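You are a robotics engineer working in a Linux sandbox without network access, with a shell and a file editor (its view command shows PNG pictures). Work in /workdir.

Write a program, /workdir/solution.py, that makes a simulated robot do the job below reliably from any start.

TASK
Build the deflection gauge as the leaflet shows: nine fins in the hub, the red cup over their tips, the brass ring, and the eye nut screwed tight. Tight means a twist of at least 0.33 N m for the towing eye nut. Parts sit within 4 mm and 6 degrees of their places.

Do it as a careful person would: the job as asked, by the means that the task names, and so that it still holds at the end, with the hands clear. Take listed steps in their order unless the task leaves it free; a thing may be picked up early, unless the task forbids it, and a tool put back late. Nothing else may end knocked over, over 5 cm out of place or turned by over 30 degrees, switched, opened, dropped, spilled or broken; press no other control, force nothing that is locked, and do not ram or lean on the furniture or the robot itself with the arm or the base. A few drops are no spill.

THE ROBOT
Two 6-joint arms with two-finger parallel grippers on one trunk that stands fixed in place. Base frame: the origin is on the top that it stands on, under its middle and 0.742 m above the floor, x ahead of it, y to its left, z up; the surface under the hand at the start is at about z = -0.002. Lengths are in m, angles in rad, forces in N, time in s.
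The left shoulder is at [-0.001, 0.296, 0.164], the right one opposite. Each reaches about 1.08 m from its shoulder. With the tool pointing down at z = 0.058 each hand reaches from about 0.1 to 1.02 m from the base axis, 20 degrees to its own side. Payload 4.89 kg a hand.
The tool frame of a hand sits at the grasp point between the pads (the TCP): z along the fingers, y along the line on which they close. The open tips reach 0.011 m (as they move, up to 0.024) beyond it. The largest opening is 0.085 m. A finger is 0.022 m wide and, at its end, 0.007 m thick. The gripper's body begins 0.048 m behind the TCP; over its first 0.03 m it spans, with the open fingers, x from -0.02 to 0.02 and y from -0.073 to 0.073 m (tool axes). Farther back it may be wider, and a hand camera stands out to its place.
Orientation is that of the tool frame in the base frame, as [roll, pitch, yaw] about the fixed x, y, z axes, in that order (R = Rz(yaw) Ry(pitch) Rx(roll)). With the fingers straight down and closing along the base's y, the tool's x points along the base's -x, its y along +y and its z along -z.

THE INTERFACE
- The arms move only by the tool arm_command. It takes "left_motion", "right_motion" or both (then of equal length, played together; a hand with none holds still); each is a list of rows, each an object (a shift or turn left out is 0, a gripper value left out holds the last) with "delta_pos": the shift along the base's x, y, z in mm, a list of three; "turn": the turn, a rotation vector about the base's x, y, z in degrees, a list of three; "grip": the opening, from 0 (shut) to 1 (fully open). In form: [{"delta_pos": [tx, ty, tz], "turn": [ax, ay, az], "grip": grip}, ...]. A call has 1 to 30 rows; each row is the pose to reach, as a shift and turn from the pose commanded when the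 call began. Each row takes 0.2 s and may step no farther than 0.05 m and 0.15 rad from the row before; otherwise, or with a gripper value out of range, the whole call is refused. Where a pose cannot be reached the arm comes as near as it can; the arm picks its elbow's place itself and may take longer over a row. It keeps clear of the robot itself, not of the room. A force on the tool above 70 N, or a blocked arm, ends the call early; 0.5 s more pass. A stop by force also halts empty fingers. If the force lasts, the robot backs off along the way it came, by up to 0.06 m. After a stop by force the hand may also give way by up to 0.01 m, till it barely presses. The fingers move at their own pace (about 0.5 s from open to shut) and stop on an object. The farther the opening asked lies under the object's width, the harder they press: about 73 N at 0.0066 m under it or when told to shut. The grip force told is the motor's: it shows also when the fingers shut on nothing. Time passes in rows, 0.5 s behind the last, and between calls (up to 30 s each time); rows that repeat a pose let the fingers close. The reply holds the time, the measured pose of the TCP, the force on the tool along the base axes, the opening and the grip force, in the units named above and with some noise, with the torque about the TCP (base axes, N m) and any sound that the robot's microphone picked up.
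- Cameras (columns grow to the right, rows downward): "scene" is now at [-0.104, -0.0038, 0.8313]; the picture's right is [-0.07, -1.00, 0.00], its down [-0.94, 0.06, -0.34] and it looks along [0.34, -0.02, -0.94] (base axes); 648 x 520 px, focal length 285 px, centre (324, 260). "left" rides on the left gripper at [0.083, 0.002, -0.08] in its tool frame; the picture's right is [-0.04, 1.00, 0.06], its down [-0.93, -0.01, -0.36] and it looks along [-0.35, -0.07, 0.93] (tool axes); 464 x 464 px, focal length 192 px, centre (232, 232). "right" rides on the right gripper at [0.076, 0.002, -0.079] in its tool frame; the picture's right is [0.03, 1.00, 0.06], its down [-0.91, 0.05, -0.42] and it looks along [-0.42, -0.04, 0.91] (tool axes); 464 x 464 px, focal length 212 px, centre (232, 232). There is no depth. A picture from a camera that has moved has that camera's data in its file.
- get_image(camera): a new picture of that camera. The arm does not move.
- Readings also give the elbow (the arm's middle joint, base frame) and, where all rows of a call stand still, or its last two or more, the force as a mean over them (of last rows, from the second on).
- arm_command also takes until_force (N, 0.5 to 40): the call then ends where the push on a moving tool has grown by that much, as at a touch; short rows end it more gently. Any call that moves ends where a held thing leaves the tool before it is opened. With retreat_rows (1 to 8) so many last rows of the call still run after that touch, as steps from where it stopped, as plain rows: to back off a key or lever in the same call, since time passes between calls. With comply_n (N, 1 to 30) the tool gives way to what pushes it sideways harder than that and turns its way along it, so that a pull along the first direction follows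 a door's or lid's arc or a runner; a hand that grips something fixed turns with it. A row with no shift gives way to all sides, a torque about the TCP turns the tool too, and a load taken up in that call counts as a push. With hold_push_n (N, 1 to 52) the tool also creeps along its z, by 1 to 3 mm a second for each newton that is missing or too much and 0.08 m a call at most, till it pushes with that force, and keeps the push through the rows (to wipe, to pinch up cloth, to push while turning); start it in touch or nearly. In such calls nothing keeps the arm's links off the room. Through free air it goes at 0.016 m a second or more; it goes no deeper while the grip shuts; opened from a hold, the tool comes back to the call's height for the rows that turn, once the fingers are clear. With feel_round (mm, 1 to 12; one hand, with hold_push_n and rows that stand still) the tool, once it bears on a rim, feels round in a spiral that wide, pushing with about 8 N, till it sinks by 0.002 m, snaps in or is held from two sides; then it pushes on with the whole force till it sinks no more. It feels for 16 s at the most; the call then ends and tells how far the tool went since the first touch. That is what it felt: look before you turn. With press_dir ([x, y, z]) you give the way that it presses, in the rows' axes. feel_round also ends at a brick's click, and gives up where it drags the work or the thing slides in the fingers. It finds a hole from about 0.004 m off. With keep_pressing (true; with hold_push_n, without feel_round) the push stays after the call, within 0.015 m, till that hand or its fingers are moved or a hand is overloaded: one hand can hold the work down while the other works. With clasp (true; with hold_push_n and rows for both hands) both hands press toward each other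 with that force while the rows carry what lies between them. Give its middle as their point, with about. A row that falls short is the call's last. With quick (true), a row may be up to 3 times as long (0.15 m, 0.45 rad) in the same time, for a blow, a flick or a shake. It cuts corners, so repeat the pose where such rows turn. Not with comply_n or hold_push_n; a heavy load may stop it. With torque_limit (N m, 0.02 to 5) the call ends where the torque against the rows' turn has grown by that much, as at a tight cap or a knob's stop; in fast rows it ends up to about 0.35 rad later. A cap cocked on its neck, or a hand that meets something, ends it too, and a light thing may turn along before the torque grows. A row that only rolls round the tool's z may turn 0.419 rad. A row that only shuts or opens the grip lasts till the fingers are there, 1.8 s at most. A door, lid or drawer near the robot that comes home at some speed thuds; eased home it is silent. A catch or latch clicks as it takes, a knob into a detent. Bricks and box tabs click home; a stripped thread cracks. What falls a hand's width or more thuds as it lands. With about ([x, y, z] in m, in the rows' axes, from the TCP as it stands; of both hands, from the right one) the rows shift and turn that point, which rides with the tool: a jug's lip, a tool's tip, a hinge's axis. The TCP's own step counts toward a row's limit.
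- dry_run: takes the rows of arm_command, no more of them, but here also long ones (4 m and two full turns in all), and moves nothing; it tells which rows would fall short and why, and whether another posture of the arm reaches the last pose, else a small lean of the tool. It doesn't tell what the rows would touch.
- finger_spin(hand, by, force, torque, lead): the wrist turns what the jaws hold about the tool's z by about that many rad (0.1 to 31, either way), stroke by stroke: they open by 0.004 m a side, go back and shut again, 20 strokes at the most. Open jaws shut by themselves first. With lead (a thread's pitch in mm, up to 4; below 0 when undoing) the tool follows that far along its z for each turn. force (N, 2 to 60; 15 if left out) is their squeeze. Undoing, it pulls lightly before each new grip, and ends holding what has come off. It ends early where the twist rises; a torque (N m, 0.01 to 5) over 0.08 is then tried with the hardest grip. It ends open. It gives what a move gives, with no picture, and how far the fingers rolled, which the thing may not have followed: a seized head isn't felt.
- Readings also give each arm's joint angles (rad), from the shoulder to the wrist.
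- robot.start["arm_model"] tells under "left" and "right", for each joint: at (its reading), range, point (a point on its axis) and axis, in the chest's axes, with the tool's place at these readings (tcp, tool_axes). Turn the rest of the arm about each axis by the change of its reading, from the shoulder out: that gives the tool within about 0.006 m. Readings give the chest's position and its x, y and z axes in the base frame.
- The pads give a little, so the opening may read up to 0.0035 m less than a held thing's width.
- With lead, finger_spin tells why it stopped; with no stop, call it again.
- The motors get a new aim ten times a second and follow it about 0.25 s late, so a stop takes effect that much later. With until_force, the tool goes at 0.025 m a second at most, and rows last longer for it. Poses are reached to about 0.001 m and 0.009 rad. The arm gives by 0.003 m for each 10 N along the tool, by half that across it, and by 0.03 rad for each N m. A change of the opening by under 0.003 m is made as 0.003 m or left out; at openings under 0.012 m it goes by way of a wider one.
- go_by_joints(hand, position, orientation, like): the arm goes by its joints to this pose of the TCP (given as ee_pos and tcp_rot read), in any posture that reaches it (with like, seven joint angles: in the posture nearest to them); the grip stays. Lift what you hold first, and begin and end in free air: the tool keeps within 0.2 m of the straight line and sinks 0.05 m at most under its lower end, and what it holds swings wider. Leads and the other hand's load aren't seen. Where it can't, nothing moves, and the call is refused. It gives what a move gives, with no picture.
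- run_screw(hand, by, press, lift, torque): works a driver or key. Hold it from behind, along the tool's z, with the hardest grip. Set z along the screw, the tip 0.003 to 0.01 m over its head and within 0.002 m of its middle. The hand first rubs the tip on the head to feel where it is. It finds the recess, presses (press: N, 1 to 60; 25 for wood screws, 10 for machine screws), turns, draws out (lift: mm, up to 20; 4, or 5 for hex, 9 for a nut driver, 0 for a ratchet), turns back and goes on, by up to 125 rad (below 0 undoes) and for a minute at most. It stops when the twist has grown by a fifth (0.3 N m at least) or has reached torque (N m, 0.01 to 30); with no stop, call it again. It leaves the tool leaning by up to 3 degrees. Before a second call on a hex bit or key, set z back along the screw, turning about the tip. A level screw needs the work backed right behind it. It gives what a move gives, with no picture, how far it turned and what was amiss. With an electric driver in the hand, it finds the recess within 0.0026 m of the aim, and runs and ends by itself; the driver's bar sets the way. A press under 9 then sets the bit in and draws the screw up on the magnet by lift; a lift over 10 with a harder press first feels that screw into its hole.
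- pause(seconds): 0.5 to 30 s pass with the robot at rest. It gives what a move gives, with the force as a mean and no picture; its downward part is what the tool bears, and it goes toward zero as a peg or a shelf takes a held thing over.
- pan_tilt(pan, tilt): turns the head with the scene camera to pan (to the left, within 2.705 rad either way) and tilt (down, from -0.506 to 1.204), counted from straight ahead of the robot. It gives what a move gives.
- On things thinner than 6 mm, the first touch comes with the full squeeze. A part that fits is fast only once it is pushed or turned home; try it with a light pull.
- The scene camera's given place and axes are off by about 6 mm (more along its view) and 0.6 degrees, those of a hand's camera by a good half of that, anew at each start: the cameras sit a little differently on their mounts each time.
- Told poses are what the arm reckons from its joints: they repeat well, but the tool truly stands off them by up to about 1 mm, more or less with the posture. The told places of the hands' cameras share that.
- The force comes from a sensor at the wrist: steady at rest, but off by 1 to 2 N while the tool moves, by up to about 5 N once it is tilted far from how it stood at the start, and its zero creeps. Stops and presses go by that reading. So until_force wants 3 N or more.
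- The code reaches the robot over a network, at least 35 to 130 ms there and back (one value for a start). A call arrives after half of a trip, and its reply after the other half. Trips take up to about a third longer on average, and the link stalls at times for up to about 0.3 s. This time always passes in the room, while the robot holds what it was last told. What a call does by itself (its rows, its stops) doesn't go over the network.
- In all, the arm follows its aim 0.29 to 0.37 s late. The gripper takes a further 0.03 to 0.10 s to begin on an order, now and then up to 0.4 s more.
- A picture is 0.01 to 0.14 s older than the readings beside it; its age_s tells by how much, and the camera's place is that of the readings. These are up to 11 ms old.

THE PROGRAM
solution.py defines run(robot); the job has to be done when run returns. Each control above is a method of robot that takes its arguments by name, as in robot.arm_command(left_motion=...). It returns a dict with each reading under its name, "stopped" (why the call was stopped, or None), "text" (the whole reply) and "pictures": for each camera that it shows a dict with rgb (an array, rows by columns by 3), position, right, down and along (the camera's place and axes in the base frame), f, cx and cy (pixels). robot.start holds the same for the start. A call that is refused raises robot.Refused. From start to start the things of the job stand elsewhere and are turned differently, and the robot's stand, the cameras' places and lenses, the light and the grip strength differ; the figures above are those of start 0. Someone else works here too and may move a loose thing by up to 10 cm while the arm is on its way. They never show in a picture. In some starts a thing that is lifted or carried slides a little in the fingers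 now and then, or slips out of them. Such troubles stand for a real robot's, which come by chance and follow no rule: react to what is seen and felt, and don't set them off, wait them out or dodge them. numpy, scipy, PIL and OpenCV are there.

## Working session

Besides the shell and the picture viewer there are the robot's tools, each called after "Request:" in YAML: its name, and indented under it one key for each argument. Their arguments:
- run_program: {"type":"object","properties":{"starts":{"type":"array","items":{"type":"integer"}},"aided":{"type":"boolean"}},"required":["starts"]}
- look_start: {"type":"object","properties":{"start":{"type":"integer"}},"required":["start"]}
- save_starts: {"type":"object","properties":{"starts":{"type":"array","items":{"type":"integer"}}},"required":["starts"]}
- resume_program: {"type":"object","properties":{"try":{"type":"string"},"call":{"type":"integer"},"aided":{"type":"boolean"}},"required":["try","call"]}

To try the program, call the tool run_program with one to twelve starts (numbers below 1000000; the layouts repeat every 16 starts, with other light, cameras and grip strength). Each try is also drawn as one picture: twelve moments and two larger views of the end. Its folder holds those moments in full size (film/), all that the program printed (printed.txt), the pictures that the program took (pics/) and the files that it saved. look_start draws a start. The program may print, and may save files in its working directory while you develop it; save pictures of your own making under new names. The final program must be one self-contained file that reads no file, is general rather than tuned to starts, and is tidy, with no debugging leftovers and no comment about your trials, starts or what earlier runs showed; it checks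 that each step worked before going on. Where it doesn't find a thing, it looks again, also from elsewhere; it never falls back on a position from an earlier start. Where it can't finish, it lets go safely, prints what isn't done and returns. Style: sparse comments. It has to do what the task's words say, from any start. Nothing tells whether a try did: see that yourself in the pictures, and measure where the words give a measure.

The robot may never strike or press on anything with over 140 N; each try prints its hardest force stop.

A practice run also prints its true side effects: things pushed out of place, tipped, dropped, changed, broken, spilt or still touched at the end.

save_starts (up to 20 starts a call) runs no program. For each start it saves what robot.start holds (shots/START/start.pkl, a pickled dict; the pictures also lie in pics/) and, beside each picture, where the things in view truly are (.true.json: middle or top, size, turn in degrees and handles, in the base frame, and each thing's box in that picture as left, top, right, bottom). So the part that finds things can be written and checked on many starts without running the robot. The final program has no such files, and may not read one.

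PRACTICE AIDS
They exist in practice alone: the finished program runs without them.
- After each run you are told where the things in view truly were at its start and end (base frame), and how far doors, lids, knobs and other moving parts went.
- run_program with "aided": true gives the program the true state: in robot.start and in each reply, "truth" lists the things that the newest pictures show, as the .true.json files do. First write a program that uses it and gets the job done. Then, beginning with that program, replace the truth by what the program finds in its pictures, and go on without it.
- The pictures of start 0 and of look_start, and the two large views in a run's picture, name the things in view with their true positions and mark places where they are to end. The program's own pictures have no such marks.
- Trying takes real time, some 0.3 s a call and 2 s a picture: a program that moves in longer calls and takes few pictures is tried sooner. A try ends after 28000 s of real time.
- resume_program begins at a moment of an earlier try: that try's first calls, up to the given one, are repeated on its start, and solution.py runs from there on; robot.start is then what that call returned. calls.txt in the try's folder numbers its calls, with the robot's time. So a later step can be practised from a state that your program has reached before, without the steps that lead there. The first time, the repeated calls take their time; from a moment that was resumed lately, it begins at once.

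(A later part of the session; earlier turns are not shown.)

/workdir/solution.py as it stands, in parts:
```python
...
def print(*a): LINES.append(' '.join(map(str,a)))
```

```bash
cd /workdir && cat src/f_things.py; grep -n "" runs/029_start37/log.txt | sed -n 30,75p | cut -c1-260
```

```text
# ---------------------------------------------------------------- the things and how they can be held

Grasp = collections.namedtuple("Grasp", "T width opening cost seating", defaults=[True])


def pinch(tips, width, play, cost):
    """The grasp that brings the finger tips to a pose."""
    return Grasp(tips @ pose(-Z * finger_reach(width)), width, min(width + play, FULL_OPEN), cost)


def round_grasps(floor, width, pitches=(0, 0.3, -0.3, 0.6, -0.6)):
    """Grasps across an upright cylinder that keep the finger tips above a floor."""
    return [pinch(tool_down(Z * (floor + 0.005 * abs(pitch)), yaw, pitch) @ pose(-X * 0.006 * np.sign(pitch)),
                  width, 0.014, 1.5 * abs(pitch))
            for pitch in pitches for yaw in np.arange(24) * np.pi / 12]


def leaning_tips(yaws):
    """Leans and poses of the finger tips that have their lowest corner at the origin."""
    return [(abs(pitch), tool_down(0 * Z, yaw, pitch) @ pose(-X * 0.011 * np.sign(pitch)))
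            for yaw in yaws for pitch in np.arange(-3, 4) * 0.3]


def slab(a, b, depth, half):
    """A block that lies to the left of the edge from a to b, both given as (x, z) in mm."""
    a, b = (np.array([x, 0, z]) * MM for x, z in (a, b))
    inward = np.cross(unit(b - a), Y)
    return block(pose((a + b + inward * depth * MM) / 2, axes_from(b - a, inward)),
                 (np.linalg.norm(b - a) / 2, half * MM, depth * MM / 2))


class Thing:
    name, shape, body, middle, tint, scatter = "", None, (), np.zeros(3), None, ()
    spans = ()  # where it can be pinched as it lies: middle, angle to its z axis and width

    def __init__(self, T, size):
        self.T, self.size, self.seat = T, size, None

    @property
    def centre(self):
        return apply(self.T, self.middle * self.size)

    @property
    def faces(self):
        return faces_of(self.shape, self.T, self.size)

    @property
    def upright(self):
        return self.T[2, 2] > 0.9

    def solids(self):
        return [(grown(frame, self.size) @ inverse(self.T), half * self.size, rim * self.size, is_round)
                for frame, half, rim, is_round in self.body]

    def balls(self, T):
        points = np.vstack([self.shape.edges[:, 0], self.shape.chords[:, 0]])
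        points = points[np.unique(np.round(points / 0.014), axis=0, return_index=True)[1]]
        return np.column_stack([apply(T, points * self.size), np.full(len(points), 0.002)])

    def rests(self):
        """For each face that it may lie on: its pose on the bench, and how many headings look different."""
        return [(np.eye(4), 1)]

    def grasps(self):
        """Grasps, in its own frame, with which it can be put in its place."""
        return []

    def passing_grasps(self):
        """Grasps with which it can only be handed to the other hand."""
        return []

    def sliding_grasps(self, floor):
        """Grasps that only serve to slide it along the bench, the hand leaning as need be."""
        heading = np.arctan2(self.T[1, 2], self.T[0, 2])
        return [pinch(inverse(self.T) @ shifted(T, (*apply(self.T, np.multiply(middle, self.size))[:2], floor)),
                      width * self.size, 0.012, lean)
                for middle, angle, width in self.spans if np.ptp(self.faces[..., 2]) < 0.035
                for lean, T in leaning_tips(heading + angle + np.array([0, np.pi]))]

    def pushes(self, floor, direction):
        """Stand-ins for grasps: the shut fingers just behind it, from where they can push it along the bench."""
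        balls, pushes = hand_balls(0.0), []
        behind = np.append(self.centre[:2], floor) - np.outer(np.arange(0.12, 0, -0.003), direction)
        for lean, T in leaning_tips(np.arange(12) * np.pi / 6):
            push = pinch(T, 0.0, 0.0, 2 + lean)
            gaps = solid_distances(behind[:, None] + apply(push.T, balls[:, :3]), self.solids()) - balls[:, 3:]
            pushes.append(push._replace(T=inverse(self.T) @ shifted(push.T, behind[np.argmax(gaps.min((1, 2)) < 0.006)])))
        return pushes


class Leaflet(Thing):
    name, shape = "leaflet", LEAFLET
    body = slab((97.5, 0), (0, 269), 8, 215), slab((0, 269), (-97.5, 0), 8, 215), slab((-50, 0), (50, 0), 130, 215)

    def surroundings(self):
        """The wall behind it, and the back of the bench to its sides, where other things are kept."""
        T = flat_pose(*self.T[:3, 3], yaw_of(self.T) + np.pi * (self.T[:2, 0] @ self.T[:2, 3] < 0))
        solids = [block(T @ pose((0.46, 0, 0.5)), (0.3, 2, 1))]
        solids += [block(T @ pose((0.14, y, 0)), (0.2, 0.3, 0.11)) for y in (-0.63, 0.63)]
        return [solid for solid in solids if solid_distances(SHOULDER * [(1, 1, 0), (1, -1, 0)], [solid]).min() > 0.1]


class Rack(Thing):
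    name, middle = "rack", Z * HUB_TOP

    def __init__(self, T, size, slots):
        super().__init__(T, size)
        self.shape, self.slots = rack_shape(slots), [grown(seat, size) for seat in rack_seats(slots)]
        half = self.shape.faces[..., 1].max() / MM
        self.body = slab((-36, 0), (36, 0), 8, half), slab((-28, 0), (22.2, 0), 33, half)

    def rests(self):
        return [(np.eye(4), 72)]


class Hub(Thing):
    name, shape, middle, scatter = "hub", HUB, Z * HUB_TOP, [(0.22, 0.18)]
    body = drum(0, 0, 0, HUB_TOP, HUB_RADIUS), drum(0, 0, 0, 0.194, 0.0102), drum(0, 0, 0, STUD_TOP, 0.0055)

    def rests(self):
        return [(np.eye(4), 36)]

    def grasps(self):
        return round_grasps(0.171 * self.size, 0.0204 * self.size, (0, 0.3, -0.3))


class Fin(Thing):
    name, shape, middle = "fin", FIN, np.array([0.028, 0, 0.085])
    scatter = (0.19, 0.06), (0.18, 0.12), (0.17, 0.18)
    spans = ((0.03, 0, 0.07), 0, 0.06), ((0.03, 0, 0.102), 0, 0.06), ((0.00925, 0, 0.008), 0, 0.0185)
    body = (slab((0, 160), (0, 0), 8.1, 2.5), slab((0, 147), (0, 24), 28, 2.5), slab((60, 45), (60, 112), 35, 2.5),
            slab((60, 112), (27, 147), 24, 2.5))

    def face_grasps(self, x, z, leans, cost=0.0):
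        return [pinch(tool_down(np.array([x, 0, z]) * self.size, yaw, lean * np.cos(yaw)) @ pose(Z * 0.018),
                      0.005 * self.size, 0.011, cost + 2 * abs(lean - leans[0]) + yaw / 2)
                for lean in leans for yaw in (0, np.pi)]

    def grasps(self):
        return self.face_grasps(0.034, 0.129, (0.1, 0.2, 0.45, 0.75)) + self.face_grasps(0.04, 0.13, (0, -0.15, -0.3), 0.5)

    def steadying_grasps(self):
        return self.face_grasps(0.054, 0.098, (1.0, 0.8, 1.2))

    def passing_grasps(self):
        across = [pose(np.array([0.03, 0, z]) * self.size, axes_from(Z * end, Y * side)) @ pose(Z * 0.0012)
                  for z in (0.072, 0.1) for end in (-1, 1) for side in (-1, 1)]
        return ([pinch(T, 0.06 * self.size, 0.014, 0) for T in across] + self.face_grasps(0.04, 0.08, (1.6, 1.2, 2.0))
                + [grasp for z in (0.06, 0.085) for grasp in self.face_grasps(0.0, z, (-1.6, -1.3, -1.9, -0.9, -2.3))])


class Cup(Thing):
    name, shape, middle, tint = "red cup", CUP, Z * 0.014, (0.3, 0.0)
    body = drum(0, 0, 0, 0.016, 0.0303), drum(0, 0, 0, 0.0305, 0.0177)
    OVER = pose(Z * 0.0305, turn(X * np.pi))

    def rests(self):
        return [(np.eye(4), 1), (self.OVER, 1)]

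    def grasps(self):
        return round_grasps(0.018 * self.size + 0.002, 0.0354 * self.size)

    def passing_grasps(self):
        return [grasp._replace(T=grown(self.OVER, self.size) @ grasp.T)
                for grasp in round_grasps(0.019 * self.size, 0.0606 * self.size)]


class Ring(Thing):
    name, shape, middle, tint = "brass ring", RING, Z * 0.005, (0.0, -0.3)
    body = [drum(0, 0, 0, 0.01, 0.0186)]

    def grasps(self):
        return round_grasps(0.002, 0.0372 * self.size)


class Nut(Thing):
    name, shape, middle, tint = "eye nut", NUT, Z * 0.0371, (0.0, 1.0)
    spans = [(Z * 0.006, 0, 0.0288), (Z * 0.03, np.pi / 2, 0.0598)] + [(Z * 0.0371, k / 2, 0.0449) for k in (-1, 0, 1)]
    body = drum(0, 0, 0, 0.02, 0.0144), block(pose(Z * 0.037), (0.0051, 0.022, 0.022))

    def rests(self):
        return [(pose((-0.0362, 0, 0.0178), turn(Y * 1.792) @ turn(Z * np.pi)), 12), (np.eye(4), 12)]

    def grasps(self):
        return [pinch(tool_down(Z * (0.0207 * self.size + 0.002), yaw), 0.0102 * self.size, 0.02, 0)
                for yaw in (-np.pi / 2, np.pi / 2)]

    def passing_grasps(self):
        collar = pose(Z * (0.0155 * self.size - 0.011))
        return [pinch(collar @ pose(axes=turn(Z * (side + roll)) @ turn(Y * lean) @ axes_from(Z * end, -X)) @ pose(Z * 0.006),
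                      0.0288 * self.size, 0.014, abs(roll) + abs(lean) + 0.2 * end)
                for side in (0, np.pi) for roll in (0, 0.25, -0.25) for lean in (0, 0.3, 0.6, -0.2) for end in (-1, 1)]


def worth_of(fit, thing):
    colour = standing_out(fit, thing.tint) if thing.tint else 0.0
    return fit.score * min(1.0, fit.count / (35 + 15 * len(fit.views))) + colour


def find_loose(thing, shape, views, bench, area, solids, blockers):
    """Fits of a thing at the likeliest places where it may rest on the bench within an area."""
    size, fits = thing.size, []
    if isinstance(thing, Fin):
        return find_stray_fin(views, size, bench, area, solids, blockers)
    for rest, headings in thing.rests():
        rest = shifted(grown(rest, size), Z * bench)
        level = Level(views, apply(rest, thing.middle * size)[2], area)
        for T in level.likely(shape, size, spun(rest, headings), 8):
            centre = apply(T, thing.middle * size)
            if solid_distances(centre[None], solids).min() > 0.002:
                near, slack = nearest_views(views, centre, 6), on_bench(pose(centre), 0.002, 0.15)
                turned = [Fit(shape, turned_about(T, centre, Z * yaw), size, slack, near, blockers)
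                          for yaw in np.linspace(0, 2 * np.pi, min(headings, 12), endpoint=False)]
                fits += sorted(turned, key=lambda fit: fit.search((2, 2, 1), 150).refine((2.5, 1.5)).score)[-3:]
    return fits
30:  90  187.4   sight fin True worth 0.61 pic 23 score 0.61 n 94 [ 0.  -0.4 -0. ] [-0.1  0.   0.1] TRUE-own [ 0.8 -0.   0.4] tilt 0/0
31:  93  193.8  take left fin True cost 0.20 [0.2194 0.1341 0.0854] w 4.8/4.7 F [-0.6  0.5  0.1] 51.7
32:  98  201.1   sight hub True worth 0.70 pic 24 score 0.75 n 121 [-0.   0.1  0. ] [-0. -0. -0.] TRUE-own [ 0.9  0.2 -0.2] tilt 0/0
33:  98  201.1   slid pic 24 score 0.70 n 75 [-8.   0.   3.3] [ 0.   6.2 -0. ] TRUE-own [ 0.1 -0.3  0.4] tilt 0/0
34: 102  212.8   look right [ 0.2933 -0.0579  0.1895]
35: 102  212.8   slid pic 25 score 0.60 n 61 [ 1.  -0.3  0.8] [-0.  -0.6 -0. ] TRUE-own [ 0.1 -0.5  0.3] tilt 0/0
36: 102  212.8   hold left by right [1.  0.  0.8] [ 0.  -0.6  0. ] TRUE-own [-0.2 -0.5 -0.8] tilt 0/0
37: 107  219.0   sight hub True worth 0.71 pic 26 score 0.74 n 126 [ 0.1 -0.1 -0.1] [0.  0.  0.1] TRUE-own [ 0.8  0.3 -0.1] tilt 0/0
38: 107  219.0   trim left pic 26 score 0.65 n 63 [ 0.1 -0.2  0. ] [ 0.  0. -0.] TRUE-own [-0.2 -0.1 -0.6] tilt 0/0
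39: 109  226.8   lower 0.6 stop True F [0.1 0.2 0.9] M [ 1.7 -1.4  4. ]
40: 112  231.1   sight fin True worth 0.68 pic 27 score 0.68 n 95 [ 0.2 -0.3 -0. ] [0.1 0.1 0.3] TRUE-own [ 0.2  0.2 -0. ] tilt 0/0
41: 112  231.1 STEP fin 4 cpu 38
42: 115  235.6   sight fin True worth 0.64 pic 28 score 0.64 n 92 [-0.2 -0.7  0. ] [-0.2 -0.2  0.1] TRUE-own [1.3 0.3 0.2] tilt 0/0
43: 118  242.1  take left fin True cost 0.20 [0.2228 0.1751 0.0855] w 4.8/4.7 F [0.2 0.4 0.1] 51.6
44: 125  253.4   sight hub True worth 0.69 pic 29 score 0.72 n 125 [ 0.3 -0.   0.1] [-0.  -0.  -0.1] TRUE-own [ 0.5  0.3 -0.2] tilt 0/0
45: 125  253.4   slid pic 29 score 0.66 n 66 [-0.3 -0.2 -4.9] [-0.   0.4 -0. ] TRUE-own [ 0.2  0.1 -6.3] tilt 1/0
46: 128  257.0   look right [0.3075 0.0492 0.2711]
47: 128  257.0   slid pic 30 score 0.61 n 79 [ 0.4  0.2 -5.8] [ 0.  -0.5 -0. ] TRUE-own [-0.  -0.3 -6.2] tilt 1/0
48: 128  257.0   hold left by right [ 0.4  0.  -5.8] [ 0.  -0.5  0. ] TRUE-own [ 0.2 -0.3 -0.6] tilt 1/0
49: 133  262.2   sight hub True worth 0.67 pic 31 score 0.73 n 129 [-0.1  0.3 -0. ] [-0.  -0.  -0.1] TRUE-own [ 0.7  0.1 -0.2] tilt 0/0
50: 133  262.2   trim left pic 31 score 0.62 n 64 [ 0.2 -0.1 -0.1] [ 0. -0. -0.] TRUE-own [ 0.2  0.  -1.1] tilt 0/0
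51: 135  270.1   lower 0.4 stop True F [-0.1  0.5  1.9] M [6.3 0.4 2. ]
52: 138  274.4   sight fin True worth 0.68 pic 32 score 0.68 n 92 [-0.1 -0.2  0. ] [-0.  -0.   0.1] TRUE-own [ 0.1  0.3 -0.2] tilt 0/0
53: 138  274.4 STEP fin 5 cpu 41
54: 144  289.4   sight fin True worth 0.50 pic 33 score 0.50 n 97 [-0.  -0.6  0. ] [-0.3 -0.1 -0.3] TRUE-own [1.4 0.4 0.5] tilt 0/0
55: 147  295.6  take right fin True cost 0.20 [0.2268 0.2161 0.0852] w 4.8/4.7 F [ 1.1 -0.1 -0.2] 51.8
56: 154  305.4   sight hub True worth 0.59 pic 34 score 0.61 n 104 [-0.5 -0.6  0. ] [-0.  -0.  -0.3] TRUE-own [ 1.2  0.7 -0.2] tilt 0/0
57: 154  305.4   slid pic 34 score 0.62 n 68 [ 0.6  0.2 -0.3] [ 0.  -0.3 -0. ] TRUE-own [ 0.9 -0.2  0.9] tilt 1/0
58: 154  305.4   trim right pic 34 score 0.64 n 69 [ 0.2  0.2 -0.1] [ 0. -0. -0.] TRUE-own [ 0.7 -0.3  1. ] tilt 1/0
59: 156  313.7   lower -0.8 stop True F [-0.2  0.3  0.7] M [-2.6 10.3 -1. ]
60: 159  318.0   sight fin True worth 0.59 pic 35 score 0.59 n 93 [ 0.3 -0.5  0. ] [-0.5  0.1 -0.1] TRUE-own [-0.4  0.6 -0.1] tilt 0/0
61: 159  318.0 STEP fin 6 cpu 43
62: 162  321.0   sight fin True worth 0.43 pic 36 score 0.43 n 91 [-0.2 -1.3  0.1] [-1.1 -0.1 -0.2] TRUE-own [ 1.3 -0.3  0.4] tilt 6/6
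63: 165  327.3  take right fin True cost 0.70 [ 0.1023 -0.1963  0.0852] w 4.8/4.7 F [0.6 0.  1.1] 51.7
64: 171  337.3   sight hub True worth 0.60 pic 37 score 0.66 n 85 [ 0.3  0.2 -0.4] [-0.  -0.  -0.1] TRUE-own [0.9 0.5 0.2] tilt 0/0
65: 171  337.3   slid pic 37 score 0.55 n 72 [-1.2  0.3  0.9] [ 0.   1.1 -0. ] TRUE-own [0.1 0.2 0.2] tilt 0/0
66: 171  337.3   trim right pic 37 score 0.52 n 73 [-0.   0.3  0. ] [ 0.  0. -0.] TRUE-own [ 0.1 -0.   0.2] tilt 0/0
67: 173  345.4   lower -0.1 stop True F [-0.3 -0.5  1. ] M [ 6.6 -6.5 -3. ]
68: 176  349.7   sight fin True worth 0.60 pic 38 score 0.60 n 75 [-0.   0.3  0. ] [ 0.1 -0.1  0.8] TRUE-own [-0.4 -0.3  0.2] tilt 0/0
69: 176  349.7 STEP fin 7 cpu 44
70: 179  355.0   sight fin True worth 0.54 pic 39 score 0.54 n 98 [ 0.2 -1.3  0. ] [-0.5  0.   0.4] TRUE-own [0.8 0.4 0.6] tilt 0/0
71: 182  361.2  take right fin True cost 0.00 [0.2312 0.2561 0.0851] w 4.8/4.7 F [-0.3  0.   0. ] 51.7
72: 188  371.0   slid pic 40 score 0.47 n 67 [-2.4  0.3  0.7] [-0.   1.7 -0. ] TRUE-own [0.5 0.7 0.3] tilt 32/31
73: 188  371.0   hold right by right [-2.4  0.   0.7] [0.  1.7 0. ] TRUE-own [0.6 0.7 0.5] tilt 32/33
74: 192  376.5   sight fin True worth 0.83 pic 41 score 0.83 n 92 [ 0.2 -0.3  0. ] [-0.1 -0.8  0.7] TRUE-own [1.4 0.5 0.1] tilt 32/32
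75: 195  382.7  take left fin True cost 1.57 [ 0.268  -0.1427  0.1807] w 4.8/4.7 F [ 3.4 -2.1  1.1] 52.3
```

```bash
cd /workdir && sed -n 1,16p runs/029_start37/log.txt | cut -c1-260; sed -n 75,110p runs/029_start37/log.txt | cut -c1-200; cat dev/wrap.py; ls runs/029_start37 runs/029_start37/film
```

```text
   0    0.0 STEP finding the parts cpu 0
  32   60.1   find red cup True worth 0.89 [-0.0109  0.2413  0.0109] pic 13 TRUE-own [ 0.9 -0.3 -0.1] tilt 0/0
  32   60.1   find brass ring True worth 0.76 [-0.0311 -0.1816  0.0021] pic 13 TRUE-own [1.1 0.6 0.9] tilt 0/0
  32   60.1   find eye nut True worth 0.53 [ 0.2153 -0.1048  0.0068] pic 13 TRUE-own [-0.3 -1.7  0.9] tilt 103/102
  32   60.1 bench -2.3 size 0.941 TRUE-own [ 0.7  0.  -0.3] tilt 0/0
  32   60.1 STEP making room around the hub cpu 30
  36   91.6   sight hub True worth 0.80 pic 14 score 0.82 n 176 [ 0.2 -0.1 -0.1] [ 0.   0.  -0.1] TRUE-own [ 0.6  0.1 -0.2] tilt 0/0
  39   97.8  take left hub True cost 0.00 [ 0.1258 -0.012   0.0288] w 19.1/19.2 F [-1.   0.2  2.1] 55.0
  44  108.0 STEP fin 1 cpu 31
  49  114.2   sight fin True worth 0.65 pic 15 score 0.65 n 88 [ 0.  -0.9 -0. ] [-0.5  0.   0.4] TRUE-own [0.6 0.6 0.4] tilt 6/6
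  52  120.4  take left fin True cost 0.00 [ 0.1508 -0.0827  0.0853] w 4.8/4.7 F [-0.1 -0.1  0.4] 51.9
  57  125.8   sight hub True worth 0.80 pic 16 score 0.80 n 164 [-2.2  3.3  0.1] [-0.  -0.  -0.6] TRUE-own [ 1.1  0.1 -0.3] tilt 0/0
  57  125.8   slid pic 16 score 0.57 n 60 [-1.1 -0.4 -2.8] [ 0.  -0.2 -0. ] TRUE-own [ 1.4 -0.3 -0.1] tilt 0/0
  61  137.0   look right [ 0.2463 -0.1905  0.1811]
  61  137.0   slid pic 17 score 0.49 n 111 [ 0.1  1.1 -0.2] [ 0.  -0.1 -0. ] TRUE-own [ 1.4 -0.3 -0.1] tilt 0/0
  61  137.0   hold left by right [ 0.1  0.  -0.2] [ 0.  -0.1  0. ] TRUE-own [ 1.4 -0.3 -0. ] tilt 0/0
 195  382.7  take left fin True cost 1.57 [ 0.268  -0.1427  0.1807] w 4.8/4.7 F [ 3.4 -2.1  1.1] 52.3
Trouble: the fin cannot be passed to the other hand.
Trouble: the fin cannot be passed to the other hand.
Trouble: the fin cannot be passed to the other hand.
Trouble: the fin cannot be passed to the other hand.
Trouble: the fin cannot be passed to the other hand.
Trouble: the fin cannot be passed to the other hand.
 197  387.0 FAILED fin 7
 203  398.6    NOTE stopped in row 3 (left hand): the held thing left the tool; the commanded pose is now the measured one
Trouble: the fin slipped out of the fingers.


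# ======== dev wrapper
import pickle,time,traceback,base64,zlib
np.set_printoptions(precision=4,suppress=True,linewidth=220)
PICS=[];STATE={}; CTX={'n':0,'truth':[],'tag':'','job':None}
RESUME=None
def r1(v,k=1000): return np.round(np.asarray(v,float)*k,1)
def log(*a): print('%4d %6.1f'%(CTX['n'],CTX['job'].now['time_s']),*a)
class Spy:
    def __init__(s,r): s.r=r; s.start=r.start; s.Refused=r.Refused
    def __getattr__(s,name):
        f=getattr(s.r,name)
        def call(**kw):
            CTX['n']+=1
            try: r=f(**kw)
            except s.Refused as e: log('   REFUSED',name,str(e)[:200]); raise
            CTX['truth']=r.get('truth',CTX['truth'])
            if name=='get_image':
                p=dict(r['pictures'][kw['camera']]); j=CTX['job']
                p.update(cam=kw['camera'],tag=CTX['tag'],truth=CTX['truth'],n=CTX['n'],last={k:v for k,v in j.now.items() if k not in('pictures','truth','arm_model')},state=snapshot(j))
                p['rgb']=cv2.imencode('.png',p['rgb'])[1]; PICS.append(p)
            elif name=='dry_run':
                if 'every row' not in r['text']: log('   DRY',r['text'][:230].replace('\n',' '))
            else:
                x=[l for l in r['text'].split('\n') if not l.startswith(('left_','right_','time_s','chest','head','left joints','right joints','hardest press','stops so far')) and 'changed by as much' not in l]
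                if x: log('   NOTE',' | '.join(x)[:230])
            return r
        return call
def snapshot(j):
    if j.nut is None: return None
    allt=list(j.things)+[p for p in [j.hub,*j.fins,j.cup,j.ring,j.nut] if p not in j.things]
    return dict(missing={allt.index(t):c for t,c in j.missing.items()},bench=j.bench,things=[(type(t).__name__,t.T,t.size,t.seat,t in j.things,round((t.shape.faces[...,1].max()-.018)/RACK_PITCH*2+1)) for t in allt],
                arms={h:(a.mount.copy(),allt.index(a.load) if a.load else None,a.hold,a.least_width,a.seating) for h,a in j.arms.items()})
def restore(j,S):
    j.bench=S['bench']; j.bounds=BOUNDS+[x for k,T,s,*_ in S['things'] if k=='Leaflet' for x in Leaflet(T,s).surroundings()]; allt=[]; j.things=[]; j.fins=[]
    for k,T,s,seat,there,slots in S['things']:
        t=Rack(T,s,slots) if k=='Rack' else globals()[k](T,s); t.seat=seat; allt.append(t)
        if there: j.things.append(t)
        if k=='Fin': j.fins.append(t)
        elif k in('Hub','Cup','Ring','Nut'): setattr(j,k.lower(),t)
    M=S.get('missing',{}); j.missing={allt[i]:M[i] if isinstance(M,dict) else allt[i].centre for i in M}
    for h,(m,i,hold,lw,se) in S['arms'].items():
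        a=j.arms[h]; a.mount[:]=m; a.load=None if i is None else allt[i]; a.hold=hold; a.least_width=lw; a.seating=se
TC={'fin':('gauge fin',(.03,0,.08)),'hub':('hub',(0,0,.1063)),'red cup':('cup',(0,0,.0153)),'brass ring':('ring',(0,0,.005)),'eye nut':('nut',(0,0,.029))}
def vs_truth(t):
    name,c=TC[t.name]; c=apply(t.T,np.array(c)*t.size); C=[x for x in CTX['truth'] if name in x['name']]
    if not C: return ''
    x=min(C,key=lambda x:np.linalg.norm(c-x['centre']))
    return 'TRUE-own %s tilt %d/%d'%(r1(t.T[:3,:3].T@(x['centre']-c)),x['tilt'],np.degrees(np.arccos(np.clip(t.T[2,2],-1,1))))
def trace(cls,name,after,before=None):
    f=getattr(cls,name)
    def g(s,*a,**k):
        b=before(s,*a,**k) if before else None
        r=f(s,*a,**k); after(s,r,b,*a,**k); return r
    setattr(cls,name,g)
LAST={}
trace(Fit,'refine',lambda s,r,b,*a,**k:LAST.update(fit=s))
_worth=worth_of
def worth_of(f,t): w=_worth(f,t); LAST['worth']=w; LAST['best']=max(LAST.get('best',0),w); return w
def delta(A,B): D_=inverse(A)@B; return '%s %s'%(r1(D_[:3,3]),r1(np.degrees(turn_vector(D_[:3,:3])),1))
def fs(): return 'pic %d score %.2f n %d'%(len(PICS)-1,LAST['fit'].score,LAST['fit'].count)
trace(Cell,'sight',lambda s,r,b,t,v:log('  sight',t.name,r,'worth %.2f'%LAST['worth'],fs(),delta(b,LAST['fit'].T),vs_truth(t)),lambda s,t,v:t.T)
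trace(Cell,'find',lambda s,r,b,t,*a:log('  find',t.name,r,'worth %.2f'%LAST['best'],t.centre,'pic',len(PICS)-1,vs_truth(t)),lambda *a:LAST.update(best=0))
trace(Job,'measure_hold',lambda s,r,b,a,v,*x:log('  hold',a.hand,'by',v.hand,delta(b,a.hold),vs_truth(a.load)),lambda s,a,*x:a.hold)
trace(Job,'trim_hold',lambda s,r,b,a,v,*x:log('  trim',a.hand,fs(),delta(b,a.hold),vs_truth(a.load)),lambda s,a,*x:a.hold)
trace(Job,'slid',lambda s,r,b,a,v:log('  slid pic %d score %.2f n %d'%(len(PICS)-1,r.score,r.count),delta(a.load.T,r.T),vs_truth(a.load)))
trace(Job,'roll',lambda s,r,b,a,an,*x,**k:an>0 and log('  roll %.2f'%an,r,'h %.1f'%((s.nut.T[2,3]-s.hub.T[2,3]-NUT_SEAT*s.nut.size)*1000),'F',a.reads('contact_force'),'M',a.reads('moment'),'w %.1f'%(a.width*1000)))
trace(Job,'lower',lambda s,r,b,a,*x:log('  lower %.1f'%(r*1000),'stop',bool(s.now['stopped']),'F',r1(a.load.T[:3,:3].T@(a.reads('contact_force')-b),1),'M',r1(a.load.T[:3,:3].T@a.reads('moment'),100)),lambda s,a,*x:a.reads('contact_force'))
trace(Job,'take',lambda s,r,b,a,t,g:log(' take',a.hand,t.name,r,'cost %.2f'%g.cost,t.centre,'w %.1f/%.1f'%(a.width*1000,g.width*1000),'F',a.reads('contact_force'),a.reads('grasp_force')))
trace(Arm,'look',lambda s,r,b,*a,**k:log('  look',s.hand,r and r.eye))
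def run(robot):
    job=CTX['job']=Job(Spy(robot)); t0=time.process_time()
    try:
        first=0
        if RESUME: first,S=pickle.loads(zlib.decompress(base64.b64decode(RESUME))); restore(job,S)
        for k,(name,step) in list(enumerate(job.steps()))[first:]:
            if k and 'experiment' in globals(): return experiment(job)
            STATE[CTX['n']]=(k,snapshot(job)); CTX['tag']=name; log('STEP',name,'cpu %.0f'%(time.process_time()-t0))
            if not job.attempt(step): log('FAILED',name); break
            if not k: log('bench %.1f size %.3f'%(job.bench*1000,job.hub.size),vs_truth(job.hub))
        else: log('DONE')
        STATE[CTX['n']]=(99,snapshot(job)); job.attempt(job.stand_back,False)
    except Exception: log('FAILED',traceback.format_exc()[-700:])
    finally:
        pickle.dump(PICS,open('pics.pkl','wb')); pickle.dump(STATE,open('state.pkl','wb'))
        open('log.txt','w').write('\n'.join(LINES)+'\n'); _print('\n'.join(l[:200] for l in LINES if 'Trouble' in l or 'DONE' in l)[-600:],*[l[-300:] for l in LINES if 'FAILED' in l])
LINES=[]; _print=print
def print(*a): LINES.append(' '.join(map(str,a)))
runs/029_start37:
calls.txt
film
film.png
log.txt
pics
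pics.pkl
printed.txt
solution.py
state.pkl

runs/029_start37/film:
00_0s.png
01_20s.png
02_48s.png
03_87s.png
04_105s.png
05_137s.png
06_164s.png
07_207s.png
08_244s.png
09_289s.png
10_359s.png
11_402s.png
```

```bash
cd /workdir && cat dev/mk.sh dev/ed.py && cat > /tmp/s.py <<'EOF'
def run(robot):
    print({k:v for k,v in robot.start.items() if k in('left_ee_pos','left_contact_force','left_moment','left_width','stopped','text')})
    r=robot.get_image(camera='left')
    print([ (t['name'],t['centre']) for t in r['truth'] if 'hub' in t['name']])
EOF
cp /tmp/s.py solution.py
```

```text
#!/bin/bash
# mk.sh [final] | [-r RUN CALL] [extra.py]   (CALL: a step start or a picture's call)
cd /workdir
if [ "$1" = final ]; then cat src/?_*.py > solution.py; exit; fi
cat src/?_*.py dev/wrap.py > solution.py
if [ "$1" = -r ]; then python -c "
import pickle,zlib,base64
S=pickle.load(open('$2/state.pkl','rb'))
if $3 in S: s=S[$3]
else: s=(S[max([k for k in S if k<$3])][0] if S else 0,[p for p in pickle.load(open('$2/pics.pkl','rb')) if p['n']==$3][0]['state'])
s=(${STEP:-s[0]},s[1])
print('RESUME=',base64.b64encode(zlib.compress(pickle.dumps(s)))); print('CTX[\"n\"]=$3')" >> solution.py; shift 3; fi
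for f in "$@"; do cat $f >> solution.py; done
python -m py_compile solution.py
def sub(f,a,b,n=1):
    s=open(f).read(); assert s.count(a)>=1,(f,a); open(f,'w').write(s.replace(a,b) if n==0 else s.replace(a,b,n))
def cut(f,start,end,new):
    s=open(f).read(); i=s.index(start); j=s.index(end,i) if end else len(s); open(f,'w').write(s[:i]+new+s[j:])
A,B,C,D_,E,F,G,H,I=sorted(__import__('glob').glob('src/?_*.py'))[:9]
```

Request:
resume_program:
  try: "029_start37"
  call: 41
  aided: true

```text
start 37: the program ran to its end; ended at 101 s after 1 calls; force stops 0; side effects: mandrel hub is still touched; picture: runs/030_start37/film.png
truly, at the start (base frame, m): gauge hub and shaft middle [0.126, -0.012, 0.098], turned -4.0 degrees; gauge fin middle [0.234, 0.257, 0.081], turned -6.0 degrees; gauge fin middle [0.23, 0.216, 0.081], turned -6.0 degrees; gauge fin middle [0.226, 0.175, 0.081], turned -6.0 degrees; gauge fin middle [0.222, 0.134, 0.081], turned -6.0 degrees; gauge fin middle [0.218, 0.093, 0.081], turned -6.0 degrees; gauge fin middle [0.153, -0.084, 0.081], turned -23.0 degrees; gauge fin middle [0.135, -0.127, 0.081], turned -23.0 degrees; gauge fin middle [0.12, -0.16, 0.081], turned -23.0 degrees; gauge fin middle [0.105, -0.198, 0.081], turned -23.0 degrees; red fin cup middle [-0.01, 0.241, 0.012], turned -166.0 degrees; brass thrust ring middle [-0.03, -0.181, 0.003], turned 76.0 degrees; towing eye nut middle [0.216, -0.098, 0.008], turned 10.0 degrees; leaflet middle [0.4, 0.074, 0.133], turned -86.0 degrees; lid middle [0.584, -0.829, 0.152], turned -71.0 degrees; duct tape middle [0.472, -0.435, 0.024], turned -68.0 degrees
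truly, at the end (base frame, m): gauge hub and shaft middle [0.127, -0.008, 0.098], turned -5.0 degrees; gauge fin middle [0.234, 0.257, 0.081], turned -6.0 degrees; gauge fin middle [0.23, 0.216, 0.081], turned -6.0 degrees; gauge fin middle [0.226, 0.175, 0.081], turned -6.0 degrees; gauge fin middle [0.222, 0.134, 0.081], turned -6.0 degrees; gauge fin middle [0.218, 0.093, 0.081], turned -6.0 degrees; gauge fin middle [0.153, -0.084, 0.081], turned -23.0 degrees; gauge fin middle [0.135, -0.127, 0.081], turned -23.0 degrees; gauge fin middle [0.12, -0.16, 0.081], turned -23.0 degrees; gauge fin middle [0.105, -0.198, 0.081], turned -23.0 degrees; red fin cup middle [-0.01, 0.241, 0.012], turned -166.0 degrees; brass thrust ring middle [-0.03, -0.181, 0.003], turned 76.0 degrees; towing eye nut middle [0.216, -0.098, 0.008], turned 10.0 degrees; wooden fin holder middle [0.113, -0.141, 0.013], turned -113.0 degrees; wooden fin holder middle [0.211, 0.177, 0.013], turned -96.0 degrees; leaflet middle [0.4, 0.074, 0.133], turned -86.0 degrees
{'stopped': "stopped in row 3 (left hand): the force on the tool changed by as much as was asked; the commanded pose now lies on the row's line, as far along as the tool got", 'text': "time_s: 100.7\nleft_ee_pos: [0.1288, -0.0109, 0.1964]\nleft_tcp_rot: [-3.14, -0.002, -0.595]\nleft_contact_force: [1.2, 1.2, 0.8]\nleft_moment: [0.0, -0.07, 0.03]\nleft_width: 0.0209\nleft_grasp_force: 1.3\nleft_joint angles: [1.101, -0.113, 0.0, 2.072, 1.96, 1.573, -2.635]\nleft_elbow: [0.032, 0.46, 0.5858]\nright_ee_pos: [0.307, -0.313, 0.35]\nright_tcp_rot: [-2.579, 0.223, -0.067]\nright_contact_force: [-0.5, -1.0, 0.5]\nright_moment: [0.1, -0.08, -0.05]\nright_width: 0.0156\nright_grasp_force: 0.1\nright_joint angles: [-0.576, -0.553, 0.0, 1.944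, 0.916, 1.189, 2.604]\nright_elbow: [-0.124, -0.2921, 0.5262]\nleft joints allow a turn about the tool's z of: [0.349, -5.585]\nchest position: [-0.0001, -0.0002, 0.1638]\nchest axes: [[1.0, 0.0, 0.0], [0.0, 1.0, 0.0], [0.0, 0.0, 1.0]]\nhead pan, tilt: [-0.115, 1.155]\nstopped in row 3 (left hand): the force on the tool changed by as much as was asked; the commanded pose now lies on the row's line, as far along as the tool got", 'left_ee_pos': [0.1288, -0.0109, 0.1964], 'left_contact_force': [1.2, 1.2, 0.8], 'left_moment': [0.0, -0.07, 0.03], 'left_width': 0.0209}
[('gauge hub and shaft', [0.127, -0.008, 0.098])]
```

```bash
cd /workdir && for f in runs/02[029]_*/log.txt; do echo "== $f $(grep -c Trouble $f) $(tail -3 $f | grep -o 'DONE\|FAILED.*' | head -1)"; grep -B1 "Trouble" $f | grep -v '^--' | cut -c1-130 | uniq | head -6; done 2>/dev/null | cut -c1-140
```

```text
== runs/020_start0/log.txt 0 
== runs/020_start1/log.txt 0 
== runs/020_start13/log.txt 0 
== runs/020_start3/log.txt 0 
== runs/020_start4/log.txt 0 
== runs/020_start7/log.txt 0 
== runs/022_start20/log.txt 0 DONE
== runs/022_start22/log.txt 6 FAILED seating the eye nut on the ring
 375  849.9 STEP seating the eye nut on the ring cpu 51
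Trouble: the eye nut binds above its seat.
== runs/022_start23/log.txt 8 FAILED seating the eye nut on the ring
 339  619.6   lower 11.3 stop True F [ 0.2 -3.8 -0.1] M [ 16.5 -24.  -11.1]
Trouble: the red cup does not go into its place.
 413  727.5   lower 11.4 stop True F [-2.7 -1.1  3.1] M [ 36.2 -21.9  -4.9]
Trouble: the red cup does not go into its place.
 622 1199.2 STEP seating the eye nut on the ring cpu 58
Trouble: the eye nut binds above its seat.
== runs/022_start24/log.txt 6 
 318  626.0    NOTE the left wrist leant on something, up to 88 N | hardest press of base, trunk or arm so far: 68 N | stops so fa
Trouble: the left arm was held up on its way.
 323  629.4    NOTE the left wrist leant on something, up to 42 N | hardest press of base, trunk or arm so far: 68 N | stops so fa
Trouble: the left arm was held up on its way.
 328  632.8    NOTE the left wrist leant on something, up to 58 N | hardest press of base, trunk or arm so far: 68 N | stops so fa
Trouble: the left arm was held up on its way.
== runs/022_start25/log.txt 6 FAILED tightening the eye nut
 360  714.2  take left eye nut False cost 0.75 [ 0.1483 -0.3093  0.0066] w 46.7/26.7 F [-0.2  0.   0.4] 0.0
Trouble: no hand can get at the eye nut.
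 364  714.2  take left eye nut False cost 0.75 [ 0.1483 -0.3093  0.0066] w 46.7/26.7 F [-0.2  0.   0.4] 0.0
Trouble: no hand can get at the eye nut.
 368  714.2  take left eye nut False cost 0.75 [ 0.1483 -0.3093  0.0066] w 46.7/26.7 F [-0.2  0.   0.4] 0.0
Trouble: no hand can get at the eye nut.
== runs/022_start26/log.txt 6 FAILED fin 9
 268  544.4    NOTE stopped in row 5 (right hand): the held thing left the tool; the commanded pose is now the measured one
Trouble: the fin slipped out of the fingers.
 287  608.6   find fin True worth 0.83 [ 0.4169  0.2117 -0.0041] pic 56 TRUE-own [ 0.2 -1.1  0.2] tilt 90/90
Trouble: no hand can get at the fin.
== runs/022_start27/log.txt 0 DONE
== runs/022_start29/log.txt 4 DONE
 295  594.6   sight fin False worth 0.27 pic 63 score 0.27 n 76 [-0.3 -0.2  0. ] [ 0.7 -0.1 -0.4] TRUE-own [-1.7 -5.3 -0.5] tilt 0
Trouble: the fin is no longer where it was.
 363  711.6   sight brass ring True worth 0.81 pic 75 score 0.76 n 104 [1.  1.  0.1] [ 0.  0. -0.] TRUE-own [-0.7  1.   0.2] tilt 
Trouble: the fingers did not get hold of the brass ring.
 371  724.5   sight brass ring False worth 0.14 pic 76 score 0.14 n 107 [ 0.7 -3.8 -0.1] [ 0.  0. -0.] TRUE-own [ 13.3 -58.    0.2
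Trouble: the brass ring is no longer where it was.
== runs/022_start30/log.txt 1 DONE
 329  664.1   sight eye nut True worth 0.75 pic 58 score 0.61 n 107 [0.4 7.6 1.8] [11.5  0.  -2.6] TRUE-own [-0.  -0.3  0.6] tilt 
Trouble: the eye nut has shifted.
== runs/022_start31/log.txt 6 FAILED seating the eye nut on the ring
 431  941.1 STEP seating the eye nut on the ring cpu 53
Trouble: the eye nut binds above its seat.
== runs/029_start32/log.txt 1 DONE
 266  555.4   sight eye nut True worth 0.72 pic 49 score 0.54 n 108 [0.1 7.3 0.6] [ 5.3  0.  -1.2] TRUE-own [-0.5 -0.3  2.2] tilt 
Trouble: the eye nut has shifted.
== runs/029_start33/log.txt 1 DONE
  73  152.9    NOTE stopped in row 8 (left hand): the held thing left the tool; the commanded pose is now the measured one
Trouble: the fin slipped out of the fingers.
== runs/029_start34/log.txt 0 DONE
== runs/029_start35/log.txt 0 DONE
== runs/029_start36/log.txt 0 DONE
== runs/029_start37/log.txt 7 FAILED fin 7
 195  382.7  take left fin True cost 1.57 [ 0.268  -0.1427  0.1807] w 4.8/4.7 F [ 3.4 -2.1  1.1] 52.3
Trouble: the fin cannot be passed to the other hand.
 203  398.6    NOTE stopped in row 3 (left hand): the held thing left the tool; the commanded pose is now the measured one
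Trouble: the fin slipped out of the fingers.
== runs/029_start38/log.txt 0 DONE
== runs/029_start39/log.txt 0 DONE
== runs/029_start40/log.txt 0 DONE
== runs/029_start41/log.txt 1 DONE
 342  694.3  take left eye nut True cost 0.00 [ 0.1481 -0.3063  0.0068] w 41.5/41.6 F [ 0.  -0.4 -0.3] 39.5
Trouble: the eye nut had to be slid into the open.
== runs/029_start42/log.txt 0 DONE
```

```bash
cd /workdir && grep -n "SEAT\|STUD_TOP" src/c_shapes.py | head; cat dev/t6.py dev/fake.py dev/ff.sh
```

```text
98:HUB_SEATS = [flat_pose(0, 0, 0, 2 * np.pi * k / FINS) @ pose((0.0145, 0, 0.0082)) for k in range(FINS)]
99:SLOT_DEPTH, HUB_RADIUS, HUB_TOP, STUD_TOP = 0.0244, 0.0475, 0.0326, 0.2125
100:CUP_SEAT, RING_SEAT, NUT_SEAT = 0.158, 0.189, 0.1995
103:HUB = sum((SLOT.placed(seat) for seat in HUB_SEATS),
# planning test: one part lying at random places
exec(open('dev/fake.py').read().replace("__main__","x"))
seed=int(sys.argv[1]); rng=np.random.default_rng(seed); kind=sys.argv[2]
def search(s,t): del s.missing[t]; s.things.append(t); [a.rise() for a in s.arms.values()]
Dry.search=search
for trial in range(int(sys.argv[3])):
    r=SURV[rng.integers(15)]; j=make(r); j.place_hub(); j.stand_back(); j.notes=[]
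    order=[j.fins[i] for i in rng.permutation(9)]; n=8 if kind=='fin' else 9; k0=rng.integers(9)
    for k,f in enumerate(order[:n]): f.seat=grown(HUB_SEATS[(k0+k)%9],f.size); f.T=j.hub.T@f.seat
    part=order[n] if kind=='fin' else getattr(j,kind); home=part.centre
    for p in (j.cup,j.ring,j.nut)[:{'fin':0,'cup':0,'ring':1,'nut':2}[kind]]: p.seat=j.seats(p)[0][1]; p.T=j.hub.T@p.seat
    while True:
        c=home+(j.hub.centre-home)*rng.uniform()+rng.normal(0,.07,3)
        if kind=='fin':
            rest=[pose(Z*.0025,turn(X*np.pi/2)),pose(Z*.0025,turn(-X*np.pi/2)),pose(Z*.06,turn(Y*np.pi/2))][rng.integers(3)]
        else: R=part.rests(); rest=R[int(rng.uniform()<.3)*(len(R)-1)][0]
        part.T=flat_pose(0,0,j.bench,rng.uniform(0,7))@grown(rest,part.size); part.T=shifted(part.T,(c-part.centre)*(1,1,0))
        if solid_distances(part.balls(part.T)[:,:3],j.solids([part])+FIXED).min()>0 and -0.04<c[0]<(.36 if r.endswith('13') else .5): break
    t0=time.time(); ok=False; T0=part.T
    for _ in range(5):
        try: j.fetch([part]); ok=True; break
        except Mishap as e:
            j.notes.append('<%s>'%str(e)[-22:])
            if 'open' not in str(e): break
            j.search(part)
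    print('OK ' if ok else 'BAD',r[14:],c[:2],'z %.3f'%apply(T0,part.middle*part.size)[2],''.join(j.notes),'cpu %d'%(time.time()-t0),flush=True)
# kinematic stand-in: planning only, perception = belief
import sys,glob,pickle,time,traceback
for f in sorted(glob.glob('src/?_*.py')): exec(compile(open(f).read(),f,'exec'))
np.set_printoptions(precision=3,suppress=True,linewidth=200)
class Fake:
    class Refused(Exception): pass
    def __init__(s,last):
        s.q={h:np.delete(last[h+'_joint angles'],2) for h in HANDS}; s.w={h:.016 for h in HANDS}; s.t=0; s.calls=0; s.start=s.reply(); s.want={}
    def reply(s,stopped=None):
        r={'stopped':stopped,'time_s':s.t,'text':''}
        for h in HANDS:
            T=tool_at(h,s.q[h]); r.update({h+'_ee_pos':T[:3,3],h+'_tcp_rot':Rotation.from_matrix(T[:3,:3]).as_euler('xyz'),h+'_joint angles':np.insert(s.q[h],2,0),h+'_width':s.w[h],h+'_contact_force':np.zeros(3),h+'_moment':np.zeros(3)})
        return r
    def poses(s,kw):
        h=[k for k in kw if k.endswith('_motion')][0][:-7]; A=tool_at(h,s.q[h]); rows=kw[h+'_motion']; assert len(rows)<=30,len(rows)
        return h,[A]+[pose(A[:3,3]+np.array(r['delta_pos'])*MM,turn(np.radians(r['turn']))@A[:3,:3]) for r in rows],rows
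    def dry_run(s,**kw):
        h,P,_=s.poses(kw); return {'text':'every row' if all(joints_for(h,T) is not None for T in P[1:]) else 'no'}
    def arm_command(s,**kw):
        h,P,rows=s.poses(kw); s.calls+=1; s.t+=.2*len(rows)+.6
        g=np.array([gap(A,B) for A,B in zip(P,P[1:])]).max(0); assert g[0]<=.05 and g[1]<=.42,g
        s.q[h]=joints_for(h,P[-1]); assert s.q[h] is not None
        if 'grip' in rows[-1]: s.w[h]=rows[-1]['grip']*FULL_OPEN or s.want[h]
        return s.reply()
class Dry(Job):
    def sight(s,t,v): return True
    def measure_hold(s,*a): pass
    def trim_hold(s,*a): pass
    def slid(s,a,v): return a.load
    def catch_thread(s,arm,home,mouth,_): arm.move(shifted(home,Z*.003)); u=arm.roll_left; s.roll(arm,u/2); s.roll(arm,u/2); return True
    def roll(s,*a,**k): super().roll(*a,**k); return 'torque_limit' not in k
    def pull_tight(s,*a): return True
    def lower(s,arm,home,heights,force): arm.move(home); s.now['stopped']='x'; return 0.
    def take(s,arm,t,g):
        s.robot.want[arm.hand]=g.width; r=super().take(arm,t,g); s.notes.append('%s%s%s'%(arm.hand[0].upper(),'%.1f'%g.cost if g.cost else '','' if r else '!')); return r
Arm.picture=lambda s:None
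SURV=sorted(glob.glob('runs/01[45]_*'),key=lambda r:int(r.split('start')[1])%16)
def make(r):
    z,th,last=pickle.load(open(r+'/scene.pkl','rb')); j=Dry(Fake(last)); j.bench=z; j.notes=[]
    for k,T,s,slots in th:
        t=Rack(T,s,slots) if k=='Rack' else globals()[k](T,s); j.things.append(t)
        if k=='Leaflet': j.bounds=BOUNDS+t.surroundings()
        if k=='Fin': j.fins.append(t)
        elif k in('Hub','Cup','Ring','Nut'): setattr(j,k.lower(),t)
    return j
def play(j,name):
    t0=time.time(); h0=j.hub.T[:2,3].copy(); ok=True
    try:
        for n,step in j.steps()[1:]+[('back',j.stand_back)]:
            step(); j.notes.append('|')
    except Mishap as e: j.notes.append('FAIL %s: %s'%(n,e)); ok=False
    print(name,h0,j.hub.T[:2,3],''.join(j.notes),'sim %d calls %d cpu %d'%(j.robot.t,j.robot.calls,time.time()-t0),flush=True); return ok
if __name__=='__main__':
    for r in eval('SURV[%s]'%sys.argv[1]): play(make(r),r[14:])
export OMP_NUM_THREADS=1 OPENBLAS_NUM_THREADS=1
python dev/fake.py 0::2 > dev/f0.txt 2>&1 & python dev/fake.py 1::2 > dev/f1.txt 2>&1; wait; cat dev/f0.txt dev/f1.txt | cut -c1-230 | tail -${1:-20}
```

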